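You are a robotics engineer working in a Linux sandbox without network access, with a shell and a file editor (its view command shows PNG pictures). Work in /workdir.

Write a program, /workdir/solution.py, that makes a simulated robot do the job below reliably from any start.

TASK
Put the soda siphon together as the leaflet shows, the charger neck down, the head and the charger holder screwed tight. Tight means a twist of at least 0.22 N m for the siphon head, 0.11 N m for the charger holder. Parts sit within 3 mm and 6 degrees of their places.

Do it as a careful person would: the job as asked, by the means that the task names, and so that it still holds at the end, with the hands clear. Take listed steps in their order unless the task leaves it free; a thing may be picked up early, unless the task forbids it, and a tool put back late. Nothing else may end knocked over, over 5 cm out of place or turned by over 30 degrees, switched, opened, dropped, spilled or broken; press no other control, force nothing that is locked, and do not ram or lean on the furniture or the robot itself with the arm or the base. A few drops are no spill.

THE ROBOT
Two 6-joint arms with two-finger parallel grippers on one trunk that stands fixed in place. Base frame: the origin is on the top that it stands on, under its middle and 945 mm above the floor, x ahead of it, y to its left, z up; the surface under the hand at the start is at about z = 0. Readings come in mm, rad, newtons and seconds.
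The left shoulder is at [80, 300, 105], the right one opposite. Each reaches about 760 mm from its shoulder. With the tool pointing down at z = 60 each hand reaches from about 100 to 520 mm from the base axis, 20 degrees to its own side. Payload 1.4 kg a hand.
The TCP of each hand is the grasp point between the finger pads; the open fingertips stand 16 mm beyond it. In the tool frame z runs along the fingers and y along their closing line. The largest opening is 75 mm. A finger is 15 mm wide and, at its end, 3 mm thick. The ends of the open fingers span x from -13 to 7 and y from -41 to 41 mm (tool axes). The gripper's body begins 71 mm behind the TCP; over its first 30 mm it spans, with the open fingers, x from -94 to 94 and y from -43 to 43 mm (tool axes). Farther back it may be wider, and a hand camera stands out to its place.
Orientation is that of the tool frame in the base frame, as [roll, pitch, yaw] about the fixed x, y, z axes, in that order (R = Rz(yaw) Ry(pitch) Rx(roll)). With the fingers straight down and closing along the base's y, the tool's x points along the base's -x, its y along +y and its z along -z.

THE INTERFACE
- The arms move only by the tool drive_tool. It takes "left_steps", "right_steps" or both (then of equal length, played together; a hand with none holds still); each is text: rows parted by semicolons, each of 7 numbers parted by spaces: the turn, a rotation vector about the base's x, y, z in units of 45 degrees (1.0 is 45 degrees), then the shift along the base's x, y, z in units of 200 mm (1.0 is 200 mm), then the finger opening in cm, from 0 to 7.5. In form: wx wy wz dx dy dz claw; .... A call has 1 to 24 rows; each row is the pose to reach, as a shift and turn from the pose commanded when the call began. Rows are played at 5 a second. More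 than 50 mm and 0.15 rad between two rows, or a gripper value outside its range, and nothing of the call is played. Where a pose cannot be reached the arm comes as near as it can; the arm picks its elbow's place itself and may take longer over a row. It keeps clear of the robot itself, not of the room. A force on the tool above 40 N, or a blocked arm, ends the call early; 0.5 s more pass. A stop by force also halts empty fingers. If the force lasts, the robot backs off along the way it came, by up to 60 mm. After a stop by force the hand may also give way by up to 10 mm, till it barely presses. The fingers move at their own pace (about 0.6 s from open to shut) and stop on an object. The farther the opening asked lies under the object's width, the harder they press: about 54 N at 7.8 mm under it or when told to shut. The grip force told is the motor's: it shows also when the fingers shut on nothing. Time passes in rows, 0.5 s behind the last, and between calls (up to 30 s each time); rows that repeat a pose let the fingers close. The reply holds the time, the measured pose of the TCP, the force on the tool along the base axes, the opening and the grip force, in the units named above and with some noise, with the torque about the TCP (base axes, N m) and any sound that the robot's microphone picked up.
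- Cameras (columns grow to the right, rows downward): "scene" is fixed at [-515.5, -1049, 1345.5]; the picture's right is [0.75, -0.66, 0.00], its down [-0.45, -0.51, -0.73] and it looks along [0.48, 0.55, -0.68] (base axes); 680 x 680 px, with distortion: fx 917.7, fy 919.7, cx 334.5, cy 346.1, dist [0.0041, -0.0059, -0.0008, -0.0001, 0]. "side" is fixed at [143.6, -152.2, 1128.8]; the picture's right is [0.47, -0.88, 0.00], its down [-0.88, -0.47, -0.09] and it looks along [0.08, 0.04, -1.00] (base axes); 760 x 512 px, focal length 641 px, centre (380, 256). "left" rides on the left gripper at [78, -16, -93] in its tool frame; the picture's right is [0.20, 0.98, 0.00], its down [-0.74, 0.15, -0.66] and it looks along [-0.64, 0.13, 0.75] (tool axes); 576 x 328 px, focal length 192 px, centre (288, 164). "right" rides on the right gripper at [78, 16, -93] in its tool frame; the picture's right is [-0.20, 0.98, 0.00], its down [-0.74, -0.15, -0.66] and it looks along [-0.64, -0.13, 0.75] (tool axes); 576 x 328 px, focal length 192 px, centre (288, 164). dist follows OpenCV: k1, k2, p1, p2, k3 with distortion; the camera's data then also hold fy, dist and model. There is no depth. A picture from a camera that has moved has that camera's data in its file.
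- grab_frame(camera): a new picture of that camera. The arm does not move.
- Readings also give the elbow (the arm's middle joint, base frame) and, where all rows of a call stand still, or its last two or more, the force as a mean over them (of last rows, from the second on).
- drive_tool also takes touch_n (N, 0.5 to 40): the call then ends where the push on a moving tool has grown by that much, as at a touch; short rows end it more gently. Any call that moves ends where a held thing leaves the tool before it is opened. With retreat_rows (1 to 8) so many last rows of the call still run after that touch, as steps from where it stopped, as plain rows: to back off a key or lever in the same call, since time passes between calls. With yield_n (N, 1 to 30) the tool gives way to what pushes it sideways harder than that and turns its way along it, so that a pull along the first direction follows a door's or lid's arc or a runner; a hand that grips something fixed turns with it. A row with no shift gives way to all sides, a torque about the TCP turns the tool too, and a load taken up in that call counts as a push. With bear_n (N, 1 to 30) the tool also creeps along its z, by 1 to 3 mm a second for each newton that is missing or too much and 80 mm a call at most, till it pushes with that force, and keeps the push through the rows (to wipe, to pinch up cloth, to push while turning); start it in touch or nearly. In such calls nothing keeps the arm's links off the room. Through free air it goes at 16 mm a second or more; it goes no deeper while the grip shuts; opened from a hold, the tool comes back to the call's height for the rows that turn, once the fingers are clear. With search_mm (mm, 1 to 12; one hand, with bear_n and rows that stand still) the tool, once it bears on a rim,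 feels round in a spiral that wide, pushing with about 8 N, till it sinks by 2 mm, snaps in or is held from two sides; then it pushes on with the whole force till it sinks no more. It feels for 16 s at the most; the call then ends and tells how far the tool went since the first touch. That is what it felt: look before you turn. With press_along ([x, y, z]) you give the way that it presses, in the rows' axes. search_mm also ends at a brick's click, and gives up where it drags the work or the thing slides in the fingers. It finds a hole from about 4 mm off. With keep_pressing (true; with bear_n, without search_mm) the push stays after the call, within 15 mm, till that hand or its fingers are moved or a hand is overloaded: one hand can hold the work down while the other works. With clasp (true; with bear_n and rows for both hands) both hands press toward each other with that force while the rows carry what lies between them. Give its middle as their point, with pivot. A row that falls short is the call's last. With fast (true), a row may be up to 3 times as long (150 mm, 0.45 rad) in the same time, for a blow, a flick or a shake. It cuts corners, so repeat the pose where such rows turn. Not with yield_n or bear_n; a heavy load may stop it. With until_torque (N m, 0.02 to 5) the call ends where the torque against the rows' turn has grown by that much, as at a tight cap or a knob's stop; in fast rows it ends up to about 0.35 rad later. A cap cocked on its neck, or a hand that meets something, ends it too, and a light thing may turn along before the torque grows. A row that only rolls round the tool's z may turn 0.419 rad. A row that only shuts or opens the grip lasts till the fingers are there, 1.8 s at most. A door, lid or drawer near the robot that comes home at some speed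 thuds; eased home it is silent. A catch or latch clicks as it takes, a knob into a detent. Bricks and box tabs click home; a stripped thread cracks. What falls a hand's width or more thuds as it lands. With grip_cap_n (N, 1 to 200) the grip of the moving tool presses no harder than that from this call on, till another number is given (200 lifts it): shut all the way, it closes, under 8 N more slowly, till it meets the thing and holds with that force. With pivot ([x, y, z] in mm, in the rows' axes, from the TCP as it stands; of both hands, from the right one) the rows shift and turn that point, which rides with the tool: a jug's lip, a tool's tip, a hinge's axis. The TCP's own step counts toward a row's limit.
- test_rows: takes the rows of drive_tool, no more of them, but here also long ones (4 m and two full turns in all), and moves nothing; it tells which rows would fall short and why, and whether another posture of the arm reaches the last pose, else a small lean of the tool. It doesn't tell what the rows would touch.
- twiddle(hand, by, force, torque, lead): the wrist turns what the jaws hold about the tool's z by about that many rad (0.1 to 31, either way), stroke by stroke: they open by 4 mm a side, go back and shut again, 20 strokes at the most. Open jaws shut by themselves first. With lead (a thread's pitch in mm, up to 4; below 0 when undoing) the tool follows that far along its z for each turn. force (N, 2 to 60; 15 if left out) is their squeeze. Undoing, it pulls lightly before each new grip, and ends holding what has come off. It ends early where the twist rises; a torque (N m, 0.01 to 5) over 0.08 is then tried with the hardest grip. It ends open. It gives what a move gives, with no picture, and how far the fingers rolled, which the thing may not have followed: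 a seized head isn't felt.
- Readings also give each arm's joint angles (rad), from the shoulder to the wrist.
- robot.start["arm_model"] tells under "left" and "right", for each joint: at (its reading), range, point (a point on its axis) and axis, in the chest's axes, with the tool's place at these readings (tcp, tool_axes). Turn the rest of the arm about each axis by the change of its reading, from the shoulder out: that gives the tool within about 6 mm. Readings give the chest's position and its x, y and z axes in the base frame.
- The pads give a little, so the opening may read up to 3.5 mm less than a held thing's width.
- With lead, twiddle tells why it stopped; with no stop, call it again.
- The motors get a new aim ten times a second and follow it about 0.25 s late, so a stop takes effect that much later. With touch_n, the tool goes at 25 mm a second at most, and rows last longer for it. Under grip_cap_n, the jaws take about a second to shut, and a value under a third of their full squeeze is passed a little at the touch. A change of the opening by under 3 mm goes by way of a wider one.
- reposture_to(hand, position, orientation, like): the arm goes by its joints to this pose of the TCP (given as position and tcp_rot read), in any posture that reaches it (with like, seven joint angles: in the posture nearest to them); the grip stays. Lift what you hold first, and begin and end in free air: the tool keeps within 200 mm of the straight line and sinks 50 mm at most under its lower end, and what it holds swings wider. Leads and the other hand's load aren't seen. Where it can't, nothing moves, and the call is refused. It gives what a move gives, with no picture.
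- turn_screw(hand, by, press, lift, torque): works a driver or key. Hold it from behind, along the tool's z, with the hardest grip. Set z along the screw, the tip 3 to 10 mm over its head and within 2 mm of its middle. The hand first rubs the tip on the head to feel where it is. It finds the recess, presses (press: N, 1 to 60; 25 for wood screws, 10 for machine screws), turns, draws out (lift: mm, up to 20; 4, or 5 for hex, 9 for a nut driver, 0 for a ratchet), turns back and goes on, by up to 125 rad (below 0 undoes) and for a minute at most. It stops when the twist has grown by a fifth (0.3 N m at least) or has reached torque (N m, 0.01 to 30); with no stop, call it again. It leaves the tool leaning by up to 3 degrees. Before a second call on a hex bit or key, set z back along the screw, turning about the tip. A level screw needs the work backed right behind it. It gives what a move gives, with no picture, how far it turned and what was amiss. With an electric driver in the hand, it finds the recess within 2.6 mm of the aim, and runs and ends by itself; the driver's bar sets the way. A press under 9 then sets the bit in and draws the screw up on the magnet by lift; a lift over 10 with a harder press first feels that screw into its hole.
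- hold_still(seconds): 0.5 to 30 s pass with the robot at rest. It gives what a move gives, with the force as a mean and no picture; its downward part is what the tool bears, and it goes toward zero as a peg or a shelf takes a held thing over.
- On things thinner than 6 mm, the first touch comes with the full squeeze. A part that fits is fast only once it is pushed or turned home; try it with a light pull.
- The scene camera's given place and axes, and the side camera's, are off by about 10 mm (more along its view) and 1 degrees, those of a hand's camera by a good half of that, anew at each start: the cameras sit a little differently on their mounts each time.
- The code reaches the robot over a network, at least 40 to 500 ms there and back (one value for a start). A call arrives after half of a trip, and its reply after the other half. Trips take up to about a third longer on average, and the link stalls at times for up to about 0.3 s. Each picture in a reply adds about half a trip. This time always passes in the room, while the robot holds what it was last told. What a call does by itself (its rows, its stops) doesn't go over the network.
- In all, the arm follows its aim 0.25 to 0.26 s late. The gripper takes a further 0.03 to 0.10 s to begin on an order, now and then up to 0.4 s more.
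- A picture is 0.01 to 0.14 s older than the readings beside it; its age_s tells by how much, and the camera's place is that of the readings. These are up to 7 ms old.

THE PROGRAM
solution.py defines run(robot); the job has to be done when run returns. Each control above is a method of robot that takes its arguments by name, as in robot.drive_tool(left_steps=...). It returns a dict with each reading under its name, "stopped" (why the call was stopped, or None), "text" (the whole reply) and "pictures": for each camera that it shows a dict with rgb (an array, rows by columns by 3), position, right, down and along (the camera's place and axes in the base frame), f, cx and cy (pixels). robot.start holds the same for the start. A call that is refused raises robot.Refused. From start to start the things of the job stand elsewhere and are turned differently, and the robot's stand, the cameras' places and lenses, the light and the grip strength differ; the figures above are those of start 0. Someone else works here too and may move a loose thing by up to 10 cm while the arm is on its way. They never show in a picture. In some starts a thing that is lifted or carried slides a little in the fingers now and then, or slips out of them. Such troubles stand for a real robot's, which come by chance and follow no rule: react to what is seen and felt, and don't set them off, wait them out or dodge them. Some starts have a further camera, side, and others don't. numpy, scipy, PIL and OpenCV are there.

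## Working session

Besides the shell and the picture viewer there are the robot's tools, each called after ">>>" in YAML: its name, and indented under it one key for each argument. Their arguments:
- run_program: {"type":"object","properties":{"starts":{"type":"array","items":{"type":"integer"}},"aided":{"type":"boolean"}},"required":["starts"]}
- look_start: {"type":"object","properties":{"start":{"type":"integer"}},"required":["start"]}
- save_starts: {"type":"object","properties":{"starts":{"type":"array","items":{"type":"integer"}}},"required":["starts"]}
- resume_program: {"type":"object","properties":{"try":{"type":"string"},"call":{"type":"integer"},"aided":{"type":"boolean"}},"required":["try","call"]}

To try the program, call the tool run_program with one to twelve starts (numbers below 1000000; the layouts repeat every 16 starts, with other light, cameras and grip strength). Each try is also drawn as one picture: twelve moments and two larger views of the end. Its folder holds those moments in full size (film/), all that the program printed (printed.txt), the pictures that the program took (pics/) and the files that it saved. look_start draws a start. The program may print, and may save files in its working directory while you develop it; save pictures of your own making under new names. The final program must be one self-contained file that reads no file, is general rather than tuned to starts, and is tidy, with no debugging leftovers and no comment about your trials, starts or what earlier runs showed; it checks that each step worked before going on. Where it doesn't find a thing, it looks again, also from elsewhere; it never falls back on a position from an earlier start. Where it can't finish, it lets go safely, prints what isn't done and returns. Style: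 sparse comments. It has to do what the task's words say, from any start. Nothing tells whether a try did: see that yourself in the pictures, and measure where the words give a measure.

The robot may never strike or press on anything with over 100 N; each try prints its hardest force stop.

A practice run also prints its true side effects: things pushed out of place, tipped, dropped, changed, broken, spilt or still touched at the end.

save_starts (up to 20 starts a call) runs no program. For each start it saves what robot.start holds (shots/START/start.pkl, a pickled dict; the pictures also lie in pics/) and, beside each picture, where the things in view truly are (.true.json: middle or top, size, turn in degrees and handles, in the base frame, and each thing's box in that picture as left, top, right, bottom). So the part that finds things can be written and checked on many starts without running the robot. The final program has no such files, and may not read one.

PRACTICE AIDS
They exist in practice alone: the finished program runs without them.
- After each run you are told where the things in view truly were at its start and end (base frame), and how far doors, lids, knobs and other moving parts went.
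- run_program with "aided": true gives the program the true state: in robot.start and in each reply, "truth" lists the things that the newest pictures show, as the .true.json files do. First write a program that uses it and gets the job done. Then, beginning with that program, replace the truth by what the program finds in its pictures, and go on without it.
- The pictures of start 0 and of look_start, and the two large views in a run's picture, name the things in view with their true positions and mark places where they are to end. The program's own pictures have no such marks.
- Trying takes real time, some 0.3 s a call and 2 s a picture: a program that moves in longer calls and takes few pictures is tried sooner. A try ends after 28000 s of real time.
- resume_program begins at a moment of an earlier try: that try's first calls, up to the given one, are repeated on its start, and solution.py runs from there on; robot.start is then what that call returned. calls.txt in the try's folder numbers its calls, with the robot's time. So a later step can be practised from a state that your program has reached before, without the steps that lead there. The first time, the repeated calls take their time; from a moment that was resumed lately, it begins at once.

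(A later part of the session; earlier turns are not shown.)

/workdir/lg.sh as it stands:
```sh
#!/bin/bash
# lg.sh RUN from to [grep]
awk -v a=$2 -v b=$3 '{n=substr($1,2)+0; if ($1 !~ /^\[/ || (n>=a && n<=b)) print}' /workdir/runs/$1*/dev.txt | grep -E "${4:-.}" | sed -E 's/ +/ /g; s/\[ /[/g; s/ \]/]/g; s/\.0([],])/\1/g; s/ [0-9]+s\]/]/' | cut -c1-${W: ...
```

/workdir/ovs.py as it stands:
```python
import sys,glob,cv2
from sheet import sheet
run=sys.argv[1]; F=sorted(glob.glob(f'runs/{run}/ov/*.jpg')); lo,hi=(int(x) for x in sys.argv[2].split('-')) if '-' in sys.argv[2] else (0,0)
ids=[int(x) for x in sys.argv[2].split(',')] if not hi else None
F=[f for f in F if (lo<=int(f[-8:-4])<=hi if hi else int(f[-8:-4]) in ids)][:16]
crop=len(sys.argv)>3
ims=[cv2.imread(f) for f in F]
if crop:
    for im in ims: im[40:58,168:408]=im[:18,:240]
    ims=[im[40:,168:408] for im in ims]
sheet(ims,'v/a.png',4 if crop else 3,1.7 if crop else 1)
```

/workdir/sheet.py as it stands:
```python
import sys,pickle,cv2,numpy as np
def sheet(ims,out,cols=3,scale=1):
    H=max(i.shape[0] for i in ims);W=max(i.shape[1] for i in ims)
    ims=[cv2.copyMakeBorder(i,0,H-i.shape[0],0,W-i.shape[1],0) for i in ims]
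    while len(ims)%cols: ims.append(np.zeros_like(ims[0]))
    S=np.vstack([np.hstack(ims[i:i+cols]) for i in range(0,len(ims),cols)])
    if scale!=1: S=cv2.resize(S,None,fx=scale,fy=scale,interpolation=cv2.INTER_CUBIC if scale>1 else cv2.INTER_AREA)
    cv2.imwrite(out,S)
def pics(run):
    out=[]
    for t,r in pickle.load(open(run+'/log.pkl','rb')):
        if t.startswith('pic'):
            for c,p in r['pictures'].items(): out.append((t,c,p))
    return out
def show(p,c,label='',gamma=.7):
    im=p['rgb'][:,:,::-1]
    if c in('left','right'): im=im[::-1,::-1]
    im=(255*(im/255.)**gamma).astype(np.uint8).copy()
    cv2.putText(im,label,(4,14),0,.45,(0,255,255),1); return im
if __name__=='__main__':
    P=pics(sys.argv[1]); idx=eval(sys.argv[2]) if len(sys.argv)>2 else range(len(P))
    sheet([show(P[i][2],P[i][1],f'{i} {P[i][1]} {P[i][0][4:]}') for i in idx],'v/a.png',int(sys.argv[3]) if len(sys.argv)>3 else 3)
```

View /workdir/runs/015_start178/film.png

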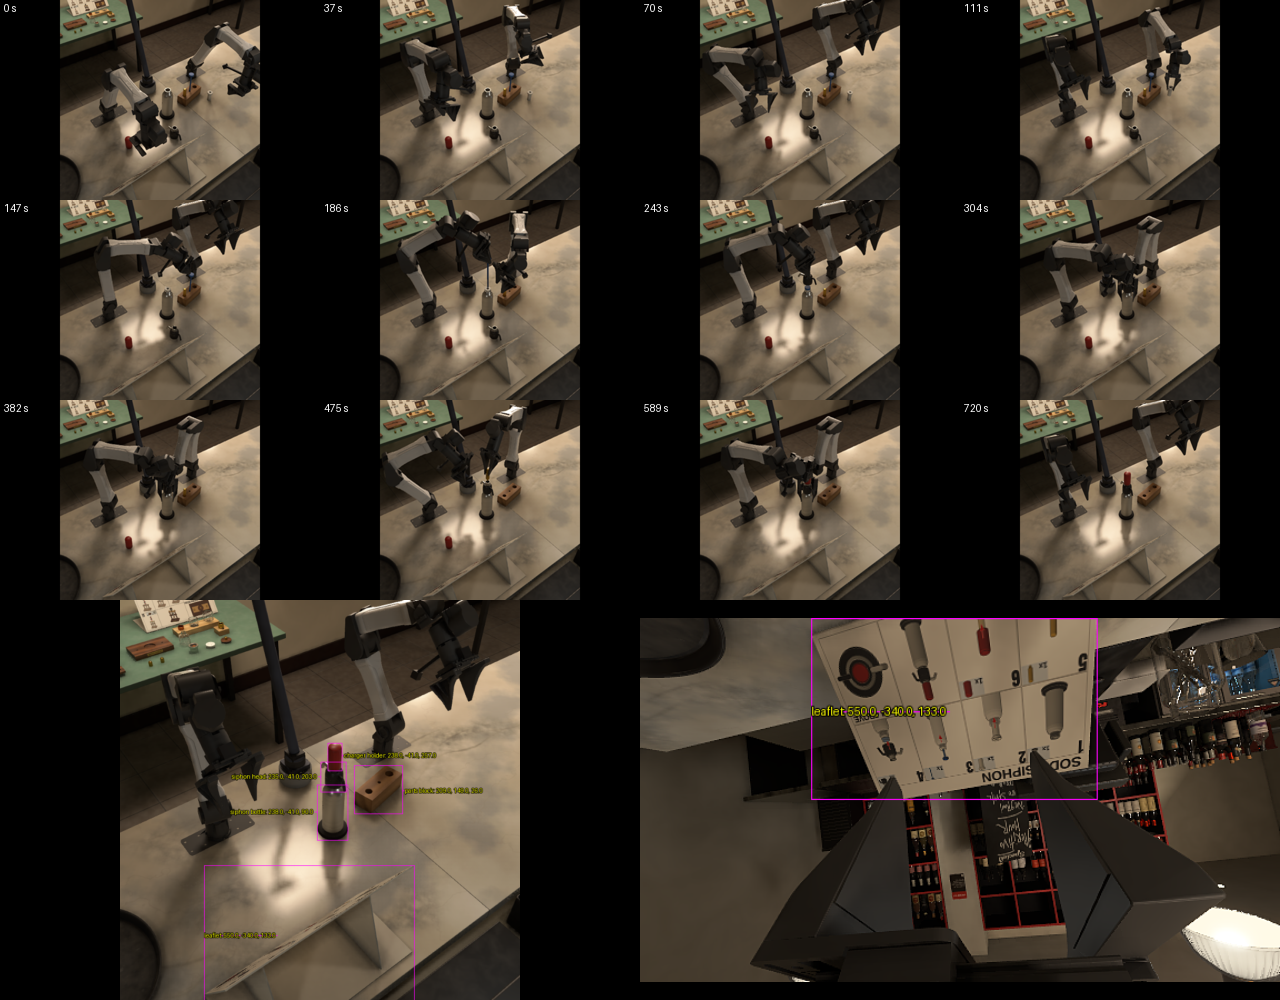

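```bash
cd /workdir && cat > tw.py <<'E'
import sys,re,glob
for d in sorted(glob.glob(f'runs/{sys.argv[1]}*')):
    on=False; out=[]
    for l in open(d+'/dev.txt'):
        if '>> snug' in l: on=True; out=[l.split('snug')[1].split('(')[0]+re.search(r'\((.*)\)',l)[1]]
        elif on and ('>>' in l or 'TROUBLE' in l): on=False; print(d[5:],' '.join(out))
        elif on and 'drive' in l:
            m=re.search(r' w(\d+) .*Tz (\S+) (\S+) g (\S+)',l); out.append(f'| {m[1]}° {float(m[2])*100:.0f}/{-float(m[3])*100:.0f}'+(' STOP' if 'STOP' in l else '')+(' SND' if 'SND' in l else ''))
E
python3 tw.py 015; grep -h SND runs/015*/dev.txt | sed -E 's/.*SND//' | cut -c1-100 | sort | uniq -c | sort -rn | head -20
```

```text
015_start177  left head 0.99,0.96,0.12,-1.69 | 1° 5/3 | 9° 6/9 | 11° 8/3 | 10° 16/17 | 9° 30/23 | 6° 26/23 | 7° 27/26 | 6° 27/29 | 5° 35/35 | 3° 42/44 | 0° 3/-2 | 0° 2/-1 | 0° 2/1 | 0° 3/-3
015_start178  right head 0.83,0.96,1.82,0.22 | 0° -1/-0 | 8° 5/1 | 10° 7/5 | 10° 9/6 | 10° 19/14 | 9° 14/10 | 10° 26/20 | 7° 33/24 | 5° 29/25 | 6° 24/17 | 8° 20/20 | 8° 22/22 | 91° -3/6 | 0° 18/19 | 8° 47/47 | 0° 3/1 | 1° -3/4 | 0° -3/2 | 1° -2/2
015_start178  right holder 0.77,1.22,1.82,0.21 | 1° -2/4 | 8° 2/1 | 10° 10/9 | 9° 13/17 | 7° 18/14 | 7° 38/34 | 3° 40/48 | 0° 5/5 | 0° -5/6 | 0° -2/2 | 1° 0/1
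015_start179  right head 0.85,0.79,1.72,0.05 | 0° 2/4 | 8° 7/7 | 10° 4/2 | 10° 2/8 | 10° 10/8 | 10° 19/13 | 9° 50/46 | 0° 1/-2 | 0° 3/15 | 0° -3/-2 | 1° -1/-3
015_start179  left holder 0.86,1.05,-0.17,-1.84 | 1° -4/-3 | 8° -1/-1 | 10° 3/4 | 10° 4/6 | 10° 13/9 | 8° 15/16 | 7° 16/16 | 7° 32/29 | 3° 29/28 | 3° 25/24 | 4° 36/32 | 3° 49/50 | 0° 1/2 | 1° 7/-1 | 0° 1/1 | 1° -2/2
015_start180  right head 0.85,0.79,1.87,0.19 | 0° 2/-2 | 8° 6/5 | 10° 2/3 | 10° 8/-0 | 10° 4/6 | 10° 11/5 | 10° 22/13 | 9° 38/15 | 6° 25/12 | 9° 38/28 | 4° 37/24 | 5° 32/23 | 6° 30/21 | 95° -1/-6 | 1° 0/2 | 8° 20/15 | 9° 45/42 | 0° 0/5 | 0° -7/6 | 0° -1/2 | 1° 2/3
015_start180  right holder 0.86,1.05,1.86,0.18 | 1° -6/-0 | 8° 6/7 | 10° 7/7 | 10° 3/6 | 10° 4/2 | 10° 14/11 | 8° 18/19 | 6° 19/15 | 6° 52/40 | 0° 6/8 | 1° 4/4 | 0° 2/-0 | 1° 0/-0
015_start181  left head 1.06,1.13,0.08,-1.87 | 0° 0/4 | 8° 9/1 | 10° 7/-1 | 10° 12/12 | 10° 13/9 | 10° 22/21 | 8° 25/17 | 8° 25/22 | 7° 24/18 | 8° 32/26 | 5° 43/31 | 3° 40/33 | 3° 39/35 | 3° 46/39 | 0° 7/6 | 1° -1/3 | 0° -1/-4 | 0° -5/-4
015_start181  left holder 0.93,1.22,0.02,-1.80 | 0° -4/-6 | 8° 6/3 | 10° 7/5 | 10° 7/10 | 9° 14/2 | 9° 23/15 | 6° 28/20 | 4° 39/32 | 3° 45/44 | 0° 2/4 | 1° 4/6 | 0° -4/-0 | 1° -4/-3
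015_start182  right head 0.99,0.96,1.73,-0.08 | 1° 1/-2 | 8° -1/-3 | 10° 5/-0 | 10° 19/12 | 10° 32/33 | 4° 42/45 | 3° 42/45 | 3° 45/41 | 0° 6/-0 | 1° -5/2 | 0° 1/-2 | 1° -5/3
015_start182  left holder 1.04,1.22,0.01,-1.95 | 0° 1/-0 | 8° 6/6 | 10° 9/6 | 10° 18/14 | 7° 26/22 | 4° 46/37 | 0° 3/4 | 1° 0/-0 | 0° -3/2 | 1° -4/-0
015_start184  left head 1.06,1.13,0.02,-1.93 | 0° -3/2 | 8° 3/-2 | 10° 6/6 | 10° 7/6 | 10° 12/13 | 10° 23/22 | 7° 21/18 | 8° 47/49 | 0° 3/8 | 1° 4/-6 | 0° -4/-2 | 1° -4/-0
015_start184  left holder 1.04,1.22,0.03,-1.92 | 1° -9/-4 | 8° 0/-1 | 10° 12/15 | 7° 17/20 | 6° 43/37 | 0° 6/5 | 1° -4/8 | 0° -1/6 | 0° -4/3
015_start185  left head 1.06,1.13,0.16,-1.80 | 0° 2/5 | 8° 8/16 | 10° 11/9 | 10° 23/14 | 8° 22/13 | 9° 24/21 | 7° 27/21 | 7° 39/32 | 3° 37/29 | 4° 41/31 | 3° 43/33 | 3° 40/31 | 0° 2/1 | 1° 2/-2 | 0° 3/1 | 1° -2/2
015_start185  left holder 0.86,1.05,0.00,-1.67 | 2° -2/-0 | 8° -1/4 | 10° 7/4 | 10° 2/2 | 10° 5/3 | 10° 5/8 | 10° 10/12 | 8° 11/9 | 9° 17/14 | 7° 23/21 | 5° 27/24 | 4° 19/20 | 6° 35/31 | 95° -1/1 | 1° 1/7 | 8° 28/24 | 3° 34/24 | 3° 49/31 | 0° -1/-6 | 1° -6/-3 | 0° -2/2 | 1° -1/2
     14  stops so far: 3, the hardest at 43 N
     12  stops so far: 2, the hardest at 42 N
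     11  stops so far: 4, the hardest at 45 N
     11  stops so far: 1, the hardest at 42 N
      2  stops so far: 5, the hardest at 45 N
      1  left hand out of reach, approached as far as the arm can: row 3 (row 3: joint 4 at its end (1 is at
      1  left hand out of reach, approached as far as the arm can: row 12 (row 12: joint 4 at its end (1 is 
      1  left hand out of reach, approached as far as the arm can: row 11 (row 11: joint 4 at its end (1 is 
      1  left hand out of reach, approached as far as the arm can: row 10 (row 10: joint 4 at its end (1 is 
      1  left hand out of reach, approached as far as the arm can: row 1 (row 1: the arm can't take that pos
      1  heard: thud
```

```bash
cd /workdir && ./lg.sh 015_start177 324 420 "OFFSET|>>|<<|TROUB|drive|holder" | cut -c1-175 | head -150
```

```text
[324] drive r 10 d [23.3 -297.8 10.6] w53 P [282.8 -324.4 301.1] F [-0.7 1.1 -2.1] Tz 0.04 0.01 g 75.2 0.0 
[324] >> pick right holder 52/55 az-0 t=684
[324] >> approach right holder 52/55 az-0 t=684
[325] drive r 9 d [-47.8 197. -197.3] w9 P [235.2 -128.9 106.3] F [-0.6 1.8 1.2] Tz 0.05 0.06 g 60.9 0.2 
[326] see r holder True q0.92 n98 sh [-4.5 -0.3 4.5] rot [-0.2 -0.2 -0.] est [276.1 -134.8 33.] [0.1 -0.1] true [271, -132, 33] 0
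[327] drive r 6 d [25.1 0.3 -31.4] w1 P [260.1 -127.6 75.6] F [-1.4 1.6 1.5] Tz -0.07 0.03 g 60.9 0.0 
[328] see r holder True q0.87 n110 sh [-3.7 -0.2 0.2] rot [-0.4 -0.7 -0.] est [274.5 -134.6 33.] [0. -0.] true [271, -132, 33] 0
[329] drive r 3 d [11.5 -0.6 -19.4] w0 P [271.9 -128.1 55.6] F [-0.9 -0.3 0.] Tz -0.02 0.03 g 60.9 0.1 
[330] see r holder True q0.87 n132 sh [-2.3 -0.2 0.5] rot [-0.3 -0.5 0.] est [273.4 -134.7 33.] [0. 0.] true [271, -132, 33] 0
[331] drive r 2 d [0. 0. 0.] w0 {'grip_cap_n': 30} P [271.6 -127.8 54.1] F [-0.5 0.2 0.1] Tz -0.01 0.02 g 32.9 28.6 
[332] see r holder True q0.88 n93 sh [-1.9 -0.1 0.5] rot [-0.8 -1.4 -0.] est [273.2 -134.4 33.3] [-0.8 0.4] true [271, -132, 33] 0
[333] drive r 4 d [-0.3 0.3 38.7] w0 P [270.4 -130.3 89.2] F [0.4 -0.1 -1.4] Tz -0.03 0.06 g 32.9 28.6 
[334] see r holder True q0.82 n91 sh [-1.7 0.2 0.3] rot [0.3 -1.2 0.] est [271.5 -137. 68.5] [-1.2 1.] true [270, -135, 67] 1
[334] >> insert right t=697
[335] drive r 13 d [31.9 189.5 270.3] w52 P [304.4 58.8 361.6] F [-1.8 -2.4 -4.3] Tz -0.01 0.03 g 32.9 27.9 
[336] see r holder True q0.81 n90 sh [-2.4 -1.9 0.6] rot [-0.7 0.3 0.] est [313.1 50.5 336.] [0.2 1.2] true [302, 55, 337] 3
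[336] >> post right () t=701
[337] drive l 12 d [39.6 -188.9 12.5] w79 P [306.8 138.7 300.2] F [-2.4 -0.2 -2.9] Tz 0.01 -0.04 g 75.0 0.1 
[338] see r holder True q0.78 n91 sh [-2.1 -1.8 0.4] rot [-0.2 0.1 -0.] est [312.5 50.4 336.8] [0.2 1.2] true [302, 55, 337] 3
[339] see l holder True q0.82 n71 sh [2.1 2.2 2.] rot [-2.9 0.6 -0.] est [314. 50.3 338.3] [0.7 1.9] true [302, 55, 337] 3
[339] OFFSET [3.1 -5.3] h 306.8 [0.9 2.3]
[340] drive r 3 d [-3.2 -0.2 -21.6] w2 P [300.9 60.4 339.1] F [1.2 1.2 3.2] Tz 0.01 0.0 g 32.9 28.2 
[341] drive r 1 d [-0.3 0.5 2.9] w1 P [301. 60.3 338.6] F [-0.9 -0.3 -1.7] Tz 0.0 0.01 g 32.9 28.3 
[342] drive r 1 d [-0.3 0.4 2.9] w1 P [300.1 60.8 340.9] F [-0.5 -2.1 -3.7] Tz 0.03 0.02 g 32.9 28.1 
[343] drive r 1 d [0.5 -0.3 1.1] w0 P [300.3 61.9 342.2] F [-0.2 -1.5 -2.5] Tz 0.0 0.0 g 32.9 27.9 
[344] see r holder True q0.74 n84 sh [-2. -1.8 0.2] rot [0.3 -0.2 -0.] est [309.9 54. 317.6] [-0.2 -0.5] true [298, 58, 317] 0
[345] see l holder True q0.79 n73 sh [0.1 0.9 1.2] rot [-1.7 -0.4 -0.] est [310.2 54. 318.7] [-0.3 -0.4] true [298, 58, 318] 0
[345] OFFSET [0. -0.6] h 287.3 [-0.1 -0.1]
[346] drive r 1 d [0.1 -0.9 -0.9] w0 P [300.6 60.8 343.7] F [1.1 1. 0.2] Tz -0.01 0.01 g 32.9 28.4 
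[347] drive r 1 d [-0.5 -0. -1.3] w0 P [300.2 60.5 342.4] F [1.6 0.8 1.1] Tz -0.02 0.02 g 32.9 28.0 
[348] see r holder True q0.66 n86 sh [0.3 0.8 -0.9] rot [-0. 0.4 0.] est [310.4 52.9 318.2] [-0.3 -0.5] true [298, 58, 317] 0
[349] see l holder True q0.77 n73 sh [-0.9 1.3 0.] rot [-1.4 -0.1 -0.] est [309.9 53.1 318.1] [-0.3 -0.2] true [298, 58, 317] 0
[349] OFFSET [-0.3 -1.4] h 286.8 [-0.1 0.1]
[350] drive r 1 d [0.6 -0.7 -0.1] w0 P [300.1 59.8 342.2] F [0.3 0.7 0.6] Tz -0.02 0.03 g 32.9 28.5 
[351] drive r 1 d [0.1 0.2 -0.2] w0 P [300.4 59.9 342.1] F [-1.2 -0.5 -2.2] Tz 0.01 0.02 g 32.9 27.8 
[352] drive r 1 d [0.1 0.2 -0.2] w0 P [299.7 61.1 341.5] F [-0.3 -1.9 -2.9] Tz -0.01 0.03 g 32.9 28.7 
[353] drive r 1 d [0.4 -0.7 -0.] w0 P [300.3 60.5 341.7] F [-0.3 0.4 0.1] Tz 0.0 -0.04 g 32.9 27.5 
[354] see r holder True q0.76 n85 sh [-1.7 -1.7 0.9] rot [0.1 0. 0.] est [309.8 53.2 317.8] [-0.1 -0.5] true [297, 58, 316] 0
[355] see l holder True q0.81 n73 sh [-0.9 2. -0.6] rot [-1.8 -0.3 -0.] est [309.2 53.3 317.3] [-0.1 -0.2] true [297, 58, 316] 0
[355] OFFSET [-1.3 -1.2] h 286.0 [0.1 0.1]
[356] drive r 1 d [1.1 -0.9 0.4] w0 P [301.4 59.6 341.5] F [0.2 0.2 -0.4] Tz -0.04 -0.03 g 32.9 28.3 
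[357] see r holder True q0.76 n84 sh [-1.5 -1.4 0.4] rot [0.2 -0.2 -0.] est [310.9 52.1 317.4] [-0. -0.3] true [298, 58, 316] 1
[358] see l holder True q0.81 n72 sh [-1. 2.3 -0.1] rot [-1.7 -0.4 -0.] est [310.3 52.5 317.4] [-0.1 -0.1] true [298, 58, 316] 1
[358] OFFSET [-0.3 -2.2] h 286.2 [0.1 0.3]
[358] << centre 2.30
[358] >> post right ([0.2 -1. -0.1]) t=725
[359] drive l 11 d [-133. -0. -8.6] w60 P [176.3 135.5 291.7] F [1. 0.8 -1.] Tz 0.0 -0.04 g 75.0 0.1 
[360] see r holder True q0.78 n84 sh [-1.3 -1.2 0.3] rot [0. -0.2 0.] est [310.2 52.5 317.5] [-0.1 -0.1] true [298, 58, 317] 1
[361] see l holder True q0.76 n55 sh [-2. 7.8 0.3] rot [0.9 -0.7 0.] est [309.6 57.4 317.8] [-0.2 -0.9] true [298, 58, 317] 1
[361] OFFSET [-1.1 4.3] h 286.7 [-0. -0.6]
[362] drive r 1 d [1.1 -3.9 -0.4] w1 P [302.4 56.6 340.8] F [0.2 0.1 -1.2] Tz 0.01 -0.05 g 32.9 28.7 
[363] drive r 1 d [-0.2 -0.6 0.8] w0 P [302.3 56.1 340.7] F [0.4 -0.2 -0.6] Tz 0.01 -0.02 g 32.9 28.1 
[364] drive r 1 d [0.3 -0.4 0.2] w0 P [302.3 55.3 341.7] F [-0.5 -1. -1.1] Tz -0.01 -0.05 g 32.9 27.9 
[365] see r holder True q0.76 n90 sh [-1.6 -1.5 0.3] rot [0.9 -0.7 -0.] est [310.4 53.1 317.8] [-0.2 -0.5] true [299, 53, 317] 0
[366] see l holder True q0.89 n48 sh [-4. 1.8 -1.1] rot [0.2 -0.5 -0.] est [310.1 53.5 317.] [-0.2 -0.5] true [299, 53, 317] 0
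[366] OFFSET [-0.7 0.3] h 286.2 [0. -0.2]
[366] << centre 1.37
[366] >> lower right t=735
[367] drive r 3 d [0.6 0. -16.2] w0 P [302.6 54.3 326.3] F [0.6 1.7 0.5] Tz -0.01 0.01 g 32.9 27.8 
[368] see r holder True q0.76 n90 sh [-1.5 -1.4 0.3] rot [0.7 -0.8 0.] est [309.6 51.4 301.4] [-0.1 0.] true [299, 52, 301] 1
[369] see l holder True q0.84 n46 sh [-2.3 1.4 -1.4] rot [0.1 -0.5 -0.] est [310.9 51.9 302.3] [-0.4 -0.1] true [299, 52, 301] 1
[369] OFFSET [0.1 -1.] h 271.2 [-0.1 0.1]
[370] drive r 4 d [-0.3 0.5 -29.8] w0 P [302.6 55. 297.8] F [0.3 1. 1.7] Tz 0.01 -0.02 g 32.9 27.9 
[371] see r holder True q0.75 n84 sh [-1.3 -1.4 0.1] rot [0.1 0.1 0.] est [309.8 51.2 273.] [0. 0.2] true [299, 52, 272] 1
[372] see l holder True q0.82 n44 sh [-2. 2.2 -1.2] rot [-0.5 -0.2 -0.] est [310.9 52.4 273.5] [-0.1 0.1] true [299, 52, 272] 1
[372] OFFSET [0.1 -0.8] h 242.5 [0.1 0.3]
[373] drive r 2 d [-0.4 0.2 -7.9] w0 P [302.6 55.9 291.1] F [0.6 0.8 1.7] Tz -0.02 -0.05 g 32.9 28.4 
[374] see r holder True q0.79 n84 sh [-1. -1.1 0.3] rot [-0.1 0.2 -0.] est [310.9 52.4 266.7] [-0.2 -0.1] true [300, 53, 266] 0
[375] see l holder True q0.85 n42 sh [-2.5 1.3 0.1] rot [0.1 -0.3 -0.] est [311.3 52.8 267.1] [-0.3 -0.3] true [300, 53, 266] 0
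[375] OFFSET [0.6 -0.] h 236.1 [-0.1 -0.1]
[376] drive r 2 d [-0. 0.1 -7.8] w0 P [301.9 55.8 286.9] F [0.4 0.3 1.5] Tz -0.02 -0.03 g 32.8 28.0 
[377] see r holder True q0.80 n83 sh [-0.7 -0.7 0.2] rot [0.5 -0.5 -0.] est [310.6 52.2 262.7] [-0.5 -0.6] true [299, 53, 262] 0
[378] see l holder True q0.86 n42 sh [-2.6 0.8 -0.5] rot [-0.2 -0.2 -0.] est [310.7 52.8 263.4] [-0.6 -0.7] true [299, 53, 262] 0
[378] OFFSET [0.3 0.4] h 232.4 [-0.2 -0.5]
[379] drive r 1 d [-0.1 -0.4 -1.7] w0 P [301.8 55.7 286.8] F [0. 0.9 3.1] Tz -0.05 -0.01 g 32.9 28.3 
[380] see r holder True q0.79 n84 sh [-0.6 -0.5 0.2] rot [0.7 -0.5 0.] est [310.8 52.7 263.7] [-1.1 -1.2] true [299, 53, 262] 0
[381] see l holder True q0.86 n42 sh [-2.4 0.6 -0.6] rot [-0.5 -0. -0.] est [310.7 52.8 263.4] [-0.9 -1.] true [299, 53, 262] 0
[381] OFFSET [0.5 0.7] h 232.5 [-0.4 -0.7]
[381] << lower False
[382] drive r 6 d [-0.2 -0.6 61.] w1 P [301.3 53.2 340.8] F [-1.7 -2.3 -4.] Tz -0.02 -0.02 g 32.8 27.7 
[382] >> post right ([0.2 -1. -0.1],[0.9 -0.3 -0.1]) t=753
[383] drive l 5 d [69.5 21. -18.7] w31 P [237.2 161.7 272.4] F [0.2 -0.3 0.9] Tz 0.03 0.02 g 75.0 0.1 
[384] see r holder True q0.70 n83 sh [-0.5 -0.4 -0.2] rot [-0.3 0.2 -0.] est [308.6 49.5 314.8] [-0.6 -0.6] true [298, 52, 316] 5
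[385] see l holder True q0.79 n60 sh [0.7 4.4 2.4] rot [3.7 -2.6 0.] est [311.1 52.6 318.] [-2. -2.4] true [298, 52, 316] 5
[385] OFFSET [1.7 1.6] h 287.7 [-1.7 -2.3]
[386] drive r 1 d [-0.5 -0.4 -0.3] w2 P [301. 54. 342.9] F [0.7 0.8 1.4] Tz 0.02 0.05 g 32.8 27.2 
[387] drive r 1 d [0.6 1.1 -1.3] w0 P [302. 54.2 341.2] F [-2.6 -3. -4.2] Tz 0.01 0.03 g 32.8 27.7 
[388] drive r 1 d [-0.1 0.8 -0.2] w0 P [301.6 55.6 340.4] F [-1.3 -3.2 -4.1] Tz 0.05 0.01 g 32.8 27.7 
[389] drive r 1 d [0.5 -0.4 0.] w0 P [302.1 55.1 340.7] F [0. -0.3 0.2] Tz -0.03 0.05 g 32.8 27.5 
[390] see r holder True q0.75 n90 sh [0.1 0.3 0.2] rot [1.3 -0.5 0.] est [309.5 52.1 317.6] [-0.4 -0.3] true [299, 53, 316] 2
[391] see l holder True q0.86 n60 sh [0.9 2.2 0.2] rot [1.7 -1.7 0.] est [310.8 53.7 317.9] [-1.2 -1.2] true [299, 53, 316] 2
[391] OFFSET [1.2 2.7] h 287.1 [-0.8 -1.1]
[392] drive r 1 d [-0.2 -1.3 -0.6] w1 P [302. 53.5 340.2] F [0.4 0.5 0.7] Tz -0.02 0.05 g 32.8 27.8 
[393] drive r 1 d [-0.4 0.8 0.7] w0 P [301.5 53.7 341.2] F [-0.8 -1.1 -1.2] Tz 0.01 0.04 g 32.8 27.3 
[394] drive r 1 d [0.4 0.6 -0.] w0 P [301.9 54.1 340.8] F [-0.9 -0.2 -1.4] Tz 0.01 0.05 g 32.8 27.5 
[395] drive r 1 d [0.1 0.4 -0.3] w0 P [301.9 54.4 340.6] F [0. -0.7 -0.8] Tz 0.01 0.06 g 32.8 27.9 
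[396] see r holder True q0.79 n90 sh [0.1 0.1 0.2] rot [0.6 -0.3 0.] est [309.9 51.4 317.3] [-0.3 -0.] true [299, 51, 316] 1
[397] see l holder True q0.85 n60 sh [-0.5 1. 1.1] rot [0.9 -0.9 0.] est [310. 51.7 318.3] [-0.7 -0.5] true [299, 51, 316] 1
[397] OFFSET [0.4 0.9] h 287.4 [-0.4 -0.4]
[397] << centre 1.88
[397] >> lower right t=766
[398] drive r 3 d [0.3 -0. -17.7] w1 P [303. 55.1 321.4] F [0.2 0.9 0.6] Tz -0.02 0.0 g 32.8 27.7 
[399] see r holder True q0.78 n90 sh [-0.1 -0.1 -0.] rot [0.3 -0. 0.] est [310.5 50.9 298.8] [-0.1 0.4] true [299, 52, 297] 0
[400] see l holder True q0.75 n56 sh [1.3 0.4 0.7] rot [-1. 0.1 0.] est [310.7 51.3 297.5] [0.2 0.7] true [299, 52, 297] 0
[400] OFFSET [0.1 -0.4] h 266.5 [0.5 0.8]
[401] drive r 4 d [0.5 0.3 -26.9] w1 P [303.3 55.2 294.6] F [1.6 1.9 2.7] Tz 0.01 0.01 g 32.8 28.0 
[402] see r holder True q0.74 n90 sh [-0.3 -0.3 0.] rot [0.5 0.2 -0.] est [310.5 50.2 270.4] [0.1 0.3] true [301, 52, 269] 0
[403] see l holder True q0.62 n56 sh [1.2 1.2 -0.5] rot [-0.6 0.1 0.] est [311.7 50.8 270.5] [0.2 0.2] true [301, 52, 269] 0
[403] OFFSET [1.1 -0.6] h 239.4 [0.4 0.3]
[404] drive r 1 d [-0.8 0.3 -7.4] w0 P [302.7 55.4 291.3] F [-0.8 0.5 3.5] Tz -0.03 0.03 g 32.8 27.8 
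[405] see r holder True q0.80 n89 sh [-0.6 -0.6 0.1] rot [0.2 -0.2 -0.] est [310.6 51.6 266.7] [-0.1 -0.4] true [300, 52, 266] 1
[406] see l holder True q0.70 n56 sh [0.2 -0. -0.6] rot [-0.1 -0.7 -0.] est [310.8 51.7 268.] [-0.3 -0.7] true [300, 52, 266] 1
[406] OFFSET [1.1 0.3] h 237.0 [-0.1 -0.6]
[407] drive r 2 d [-0.6 0.7 -8.8] w0 P [301.9 55.7 290.7] F [0.8 0. 3.] Tz -0.02 0.04 g 32.8 28.3 
[408] see r holder True q0.81 n88 sh [-0.9 -0.7 0.2] rot [-0. -0.1 -0.] est [309.8 51.8 267.6] [-1.1 -1.8] true [300, 52, 266] 1
[409] see l holder True q0.70 n57 sh [-0.2 0.7 -0.6] rot [-0.7 0.2 -0.] est [310.1 51.4 267.7] [-1. -1.6] true [300, 52, 266] 1
[409] OFFSET [1.1 0.9] h 236.7 [-0.7 -1.4]
[410] drive r 2 d [-0.4 0.3 -2.] w0 P [302.2 56.3 286.1] F [-0.6 -0.2 1.7] Tz -0.03 0.05 g 32.8 27.8 
[411] see r holder True q0.83 n89 sh [-0.8 -1. 0.3] rot [0.4 -0.1 0.] est [310.1 51.3 262.8] [-0.8 -1.1] true [299, 53, 262] 0
[412] see l holder True q0.62 n59 sh [-0.9 0.5 -0.3] rot [-0.7 0.1 -0.] est [309.9 51.3 263.1] [-0.7 -1.] true [299, 53, 262] 0
[412] OFFSET [0.6 0.9] h 232.2 [-0.4 -0.8]
[412] << lower False
[413] drive r 6 d [0.2 -0.5 60.8] w1 P [301.5 55.7 336.2] F [-2. -2.9 -3.9] Tz 0.02 0.03 g 32.7 27.2 
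[413] >> post right ([0.2 -1. -0.1],[0.9 -0.3 -0.1],[0.7 -0.8 -0.1]) t=783
[414] drive l 2 d [-7.4 -18.6 15.8] w13 P [236.8 139.6 288.9] F [1.1 -0.1 2.2] Tz -0.05 0.01 g 75.0 0.1 
[415] see r holder True q0.70 n88 sh [0.8 1. 0.2] rot [1.4 -1.1 -0.] est [308.9 50.1 311.3] [-0.4 -0.5] true [299, 53, 312] 5
[416] see l holder True q0.61 n64 sh [-0.3 3.3 1.9] rot [1.5 -0.7 0.] est [310.2 51.9 313.2] [-1. -1.2] true [299, 53, 312] 5
[416] OFFSET [1.6 2.2] h 282.4 [-0.6 -1.1]
[417] drive r 1 d [-0.7 -1.1 1.9] w1 P [300.6 54.5 339.8] F [-1.7 -0.5 -2.] Tz 0.01 -0.01 g 32.7 26.7 
[418] drive r 1 d [0.4 0.5 1.7] w0 P [301.2 54.9 341.4] F [-0.6 -0.3 -1.] Tz 0.01 -0.01 g 32.7 26.6 
[419] see r holder True q0.68 n87 sh [0.5 0.7 -0.] rot [0.9 -0.7 0.] est [309.5 51.2 317.7] [-0.4 -0.4] true [299, 52, 317] 4
[420] see l holder True q0.60 n64 sh [-0.2 1.2 0.8] rot [0.7 0.4 0.] est [309.8 51.6 318.6] [-0.6 -0.6] true [299, 52, 317] 4
[420] OFFSET [0.6 0.8] h 287.6 [-0.2 -0.5]
```

```bash
cd /workdir && ./lg.sh 015_start177 500 513 | cut -c1-260 | tail -22; echo; ./lg.sh 015_start177 39 84 | cut -c1-175 | head -70; python3 ovs.py 015_start177 40-57
```

```text
[505] drive r 2 d [0.1 0.2 -7.7] w0 P [302.2 56. 285.6] F [1.3 0.7 3.] Tz -0.02 0.02 g 32.5 29.7 
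[506] see r holder True q0.72 n86 sh [-1.1 -1.1 0.5] rot [-0.3 0.6 0.] est [308.5 52.6 261.2] [-1.1 -1.1] true [300, 52, 262] 0
[506] see r bottle True q0.67 n84 sh [0.2 0.3 -1.7] rot [0.8 -0.8 0.] est [310.1 52.7 87.7] [-0.6 -0.3] true [300, 52, 90] 0
[507] see l bottle True q0.57 n88 sh [0.9 -0.5 0.1] rot [-0.8 -0.4 -0.] est [310.2 52.7 87.7] [-0.6 -0.3] true [300, 52, 90] 0
[507] see l holder True q0.78 n61 sh [1.3 -2.1 -0.6] rot [-1.5 0.3 -0.] est [308.5 52.2 262.5] [-0.9 -0.8] true [300, 52, 262] 0
[507] OFFSET [0.2 0.7] h 232.3 [-0.3 -0.5]
[508] drive r 1 d [0.2 0.3 -2.3] w0 P [302.4 56. 285.4] F [-1.6 0. 1.2] Tz -0.03 0.05 g 32.4 29.9 
[509] see r holder True q0.73 n84 sh [-0.8 -0.7 0.5] rot [1.2 -0.5 0.] est [308.9 51.9 263.1] [-1.5 -1.3] true [300, 52, 262] 0
[509] see r bottle True q0.66 n87 sh [1.1 0.3 0.2] rot [-0. -0. 0.] est [310.5 52.5 87.7] [-0.6 -0.3] true [300, 52, 90] 0
[510] see l bottle True q0.58 n88 sh [1.4 -1.1 -0.4] rot [-0.9 -0.6 -0.] est [310.6 52.4 87.7] [-0.6 -0.3] true [300, 52, 90] 0
[510] see l holder True q0.78 n63 sh [1.6 -1.8 -0.8] rot [-1.5 0.2 -0.] est [308.7 51.8 262.3] [-1.1 -0.8] true [300, 52, 262] 0
[510] OFFSET [0.3 0.6] h 232.1 [-0.4 -0.5]
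[510] << lower False
[511] drive r 6 d [-0. -0.3 61.8] w1 P [303. 54.8 339.2] F [-1.2 -1.6 -3.] Tz -0.03 0.02 g 32.4 29.2 
[511] TROUBLE insert the charger holder does not go in
[512] drive l 6 d [36.6 183.5 -1.7] w41 P [268.9 325.4 286.3] F [0.9 -0.5 1.4] Tz -0.07 0.0 g 75.0 0.0 
[512] TROUBLE mount giving up on the charger holder
[512] >> clear_away t=878
[512] >> let_go right t=878
[513] drive r 2 d [0. 0. 0.] w0 P [302.2 54.9 339.8] F [-0.5 -1.3 -1.5] Tz 0.0 -0.01 g 61.5 0.0 
[513] TROUBLE withdraw the right arm cannot reach
[513] END t=880 cpu=265

[39] drive r 5 d [-0.4 -0.8 40.5] w0 P [6.6 121.3 199.7] F [-0.7 -3.7 -8.9] Tz 0.06 -0.04 g 33.9 50.0 
[40] drive r 4 d [-0.9 8.3 19.8] w4 P [8.2 131. 211.9] F [-0.7 -2.6 -8.9] Tz 0.0 0.0 g 33.9 50.2 
[41] see r bottle True q0.77 n114 sh [-0.9 1.6 -2.2] rot [2.4 1.6 -0.1] est [19.5 131.3 110.1] [-0.3 2.] true [9, 124, 108] 2
[41] >> put_down right [310. 50. 0.] [0. 0. 1.] t=131
[42] drive r 14 d [190. -43.6 70.7] w37 P [191.6 88.2 283.1] F [0.3 2.1 -4.6] Tz -0.02 0.0 g 33.9 50.5 
[43] drive r 14 d [100.8 -32.8 -59.1] w45 P [282.8 50.5 224.3] F [1.3 -0.3 -4.5] Tz -0.01 0.01 g 33.9 50.4 
[44] see r bottle True q0.77 n109 sh [0.5 0.7 0.9] rot [0.3 -0.6 0.1] est [297.2 39.9 125.5] [-2.4 4.2] true [286, 42, 124] 5
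[45] drive r 4 d [13.2 3.8 -18.2] w4 P [295.6 54. 201.] F [1.4 1. -5.6] Tz 0.0 0.0 g 33.9 49.7 
[46] drive r 1 d [2.4 0.5 -0.] w1 P [296.4 53.2 200.3] F [-1.2 0. -7.1] Tz 0.02 0.0 g 33.9 50.3 
[47] drive r 1 d [1.9 0.6 0.3] w1 P [298.9 53.7 200.] F [-2. -3. -8.9] Tz -0.02 0.01 g 33.9 50.2 
[48] drive r 1 d [0.6 0.1 1.1] w0 P [299.1 53.9 199.6] F [-0.9 -1.5 -7.2] Tz -0.01 0.02 g 33.9 50.3 
[49] see r bottle True q0.79 n110 sh [-0. -0.1 -0.2] rot [0.1 -0.3 -0.] est [309.2 49.2 100.2] [0. 0.2] true [298, 51, 99] 0
[50] drive r 2 d [0.6 0.5 -13.7] w0 P [301.2 54.8 190.6] F [1.7 2. -3.7] Tz 0.03 0.0 g 33.9 50.1 
[51] drive r 1 d [-1. -0.3 -2.5] w0 P [300.9 55.6 190.2] F [0. 0.3 -3.4] Tz 0.02 0.02 g 33.9 50.1 
[52] drive r 1 d [-1.1 -0.5 -2.7] w1 P [299.9 55.5 190.] F [1.1 0.4 -3.1] Tz 0.03 0.01 g 33.9 49.8 
[53] drive r 1 d [0.1 -0.7 -2.1] w1 P [299.9 55.5 190.] F [0.1 0. -2.9] Tz 0.04 0.05 g 33.9 50.2 
[53] >> let_go right t=149
[54] drive r 2 d [0. 0. 0.] w0 P [309. 68. 219.4] F [0.1 -0.2 0.3] Tz 0.0 0.03 g 62.9 0.1 
[55] drive r 3 d [-8.4 -14.4 69.] w7 P [302.6 54.6 289.9] F [1.2 0.7 1.] Tz -0.03 0.01 g 62.9 0.0 
[55] << let_go bottle
[56] see r bottle False q0.28 n34 sh [8. -9.9 4.7] rot [0. 0.3 0.] est [311.7 53.5 90.] [0. 0.] true [300, 53, 90] 0
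[56] see r bottle False q0.35 n32 sh [15.3 -4.9 -0.5] rot [-1.1 0.1 -0.] est [311.7 53.5 90.] [0. 0.] true [300, 53, 90] 0
[56] TROUBLE put_down the bottle did not stay where it was put
[57] drive r 12 d [-21.2 -376.1 23.5] w57 P [281.3 -322.5 318.7] F [-0.1 0.6 1.] Tz -0.05 0.03 g 74.8 0.1 
[57] >> locate bottle t=156
[58] drive l 13 d [30.3 -18.3 -64.4] w84 P [300.3 311.1 225.2] F [0.9 -0.6 1.5] Tz -0.03 -0.03 g 74.9 0.0 
[60] drive l 19 d [-40.4 -164.5 2.4] w128 P [258.6 147.9 225.6] F [-1.2 1.8 -3.2] Tz 0.01 -0.05 g 74.9 0.1 
[62] drive l 8 d [-186.6 -142.1 23.4] w45 P [73.3 6.8 248.9] F [-0.4 1.8 -2.1] Tz 0.0 0.06 g 74.9 0.0 
[64] drive l 23 d [110.3 32.5 -19.2] w152 P [183.5 35.2 231.6] F [0.2 0. 0.3] Tz -0.01 -0.05 g 74.9 0.2 
[66] drive l 8 d [61. 1.4 3.2] w54 P [243.9 38.3 235.2] F [-0.4 0.6 -0.3] Tz 0.02 -0.01 g 74.9 0.0 
[68] drive l 10 d [2.4 286.8 -25.2] w54 P [245.9 324.9 209.9] F [-0.2 -0.2 -1.1] Tz 0.03 -0.03 g 74.9 0.0 
[70] drive l 21 d [22.8 4.1 79.2] w144 P [269.2 330.1 286.6] F [-0.8 0.1 -2.5] Tz 0.01 -0.06 g 74.9 0.0 
[71] drive r 13 d [39.2 19.1 -76.5] w83 P [319.7 -302. 242.4] F [-0.1 0. 1.7] Tz 0.05 0.01 g 74.8 0.0 
[73] drive r 19 d [-55.3 173.8 -2.5] w128 P [263.9 -130.2 236.4] F [-1. -1.4 -2.6] Tz -0.05 0.01 g 74.8 0.1 
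[75] drive r 9 d [-197.1 140.5 21.9] w46 P [68.3 9.9 258.4] F [0.2 1.1 1.9] Tz 0.0 -0.03 g 74.8 0.1 
[77] drive r 23 d [111.4 -35.5 -14.4] w152 P [177.8 -23.8 245.3] F [0.2 1. 1.4] Tz -0.05 0.0 g 74.8 0.0 
[79] drive r 8 d [57.5 -2.4 6.6] w54 P [235.7 -27.1 252.4] F [0. -0.4 -0.1] Tz -0.02 0.02 g 74.8 0.0 
[81] drive r 10 d [20.1 -292.5 -28.2] w53 P [255. -317.8 225.2] F [0.2 -1.2 1.3] Tz 0.03 0.01 g 74.8 0.1 
[83] drive r 21 d [23.4 -5. 79.3] w143 P [277.4 -324. 300.7] F [-0.4 2.2 -1.4] Tz 0.0 0.0 g 74.8 0.1 
[83] see l bottle True q0.69 n208 sh [-2.2 0.2 0.8] rot [-0.1 0.4 -0.] est [307.6 52.8 90.] [0. 0.]
[83] see l bottle True q0.75 n209 sh [5.6 -1. 3.8] rot [0.4 0.4 0.] est [311.6 49.9 90.] [0.1 -0.]
[83] see r bottle True q0.74 n131 sh [-0.6 -0.5 -4.] rot [-0.3 -0.1 0.] est [311.3 50. 90.] [0. -0.]
[83] see r bottle True q0.71 n97 sh [-1.8 2.3 1.8] rot [0.3 -0. -0.] est [311. 50.1 90.] [0.1 -0.]
[83] see r bottle True q0.70 n124 sh [0. 4.3 4.3] rot [1.1 -0.2 0.] est [310.6 50.5 90.] [0.1 -0.1]
[83] see r bottle True q0.76 n155 sh [-0.5 1.5 1.8] rot [0.4 -0.2 -0.] est [310.5 50.7 90.] [0.1 -0.1]
[83] << find ()
[83] >> pick right sleeve 57/50 az38 t=296
[83] >> approach right sleeve 57/50 az38 t=296
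[84] drive r 12 d [1.9 267. -186.9] w38 P [280.9 -57.5 117.8] F [0.7 -0.5 0.7] Tz 0.05 -0.02 g 59.4 0.1 
```

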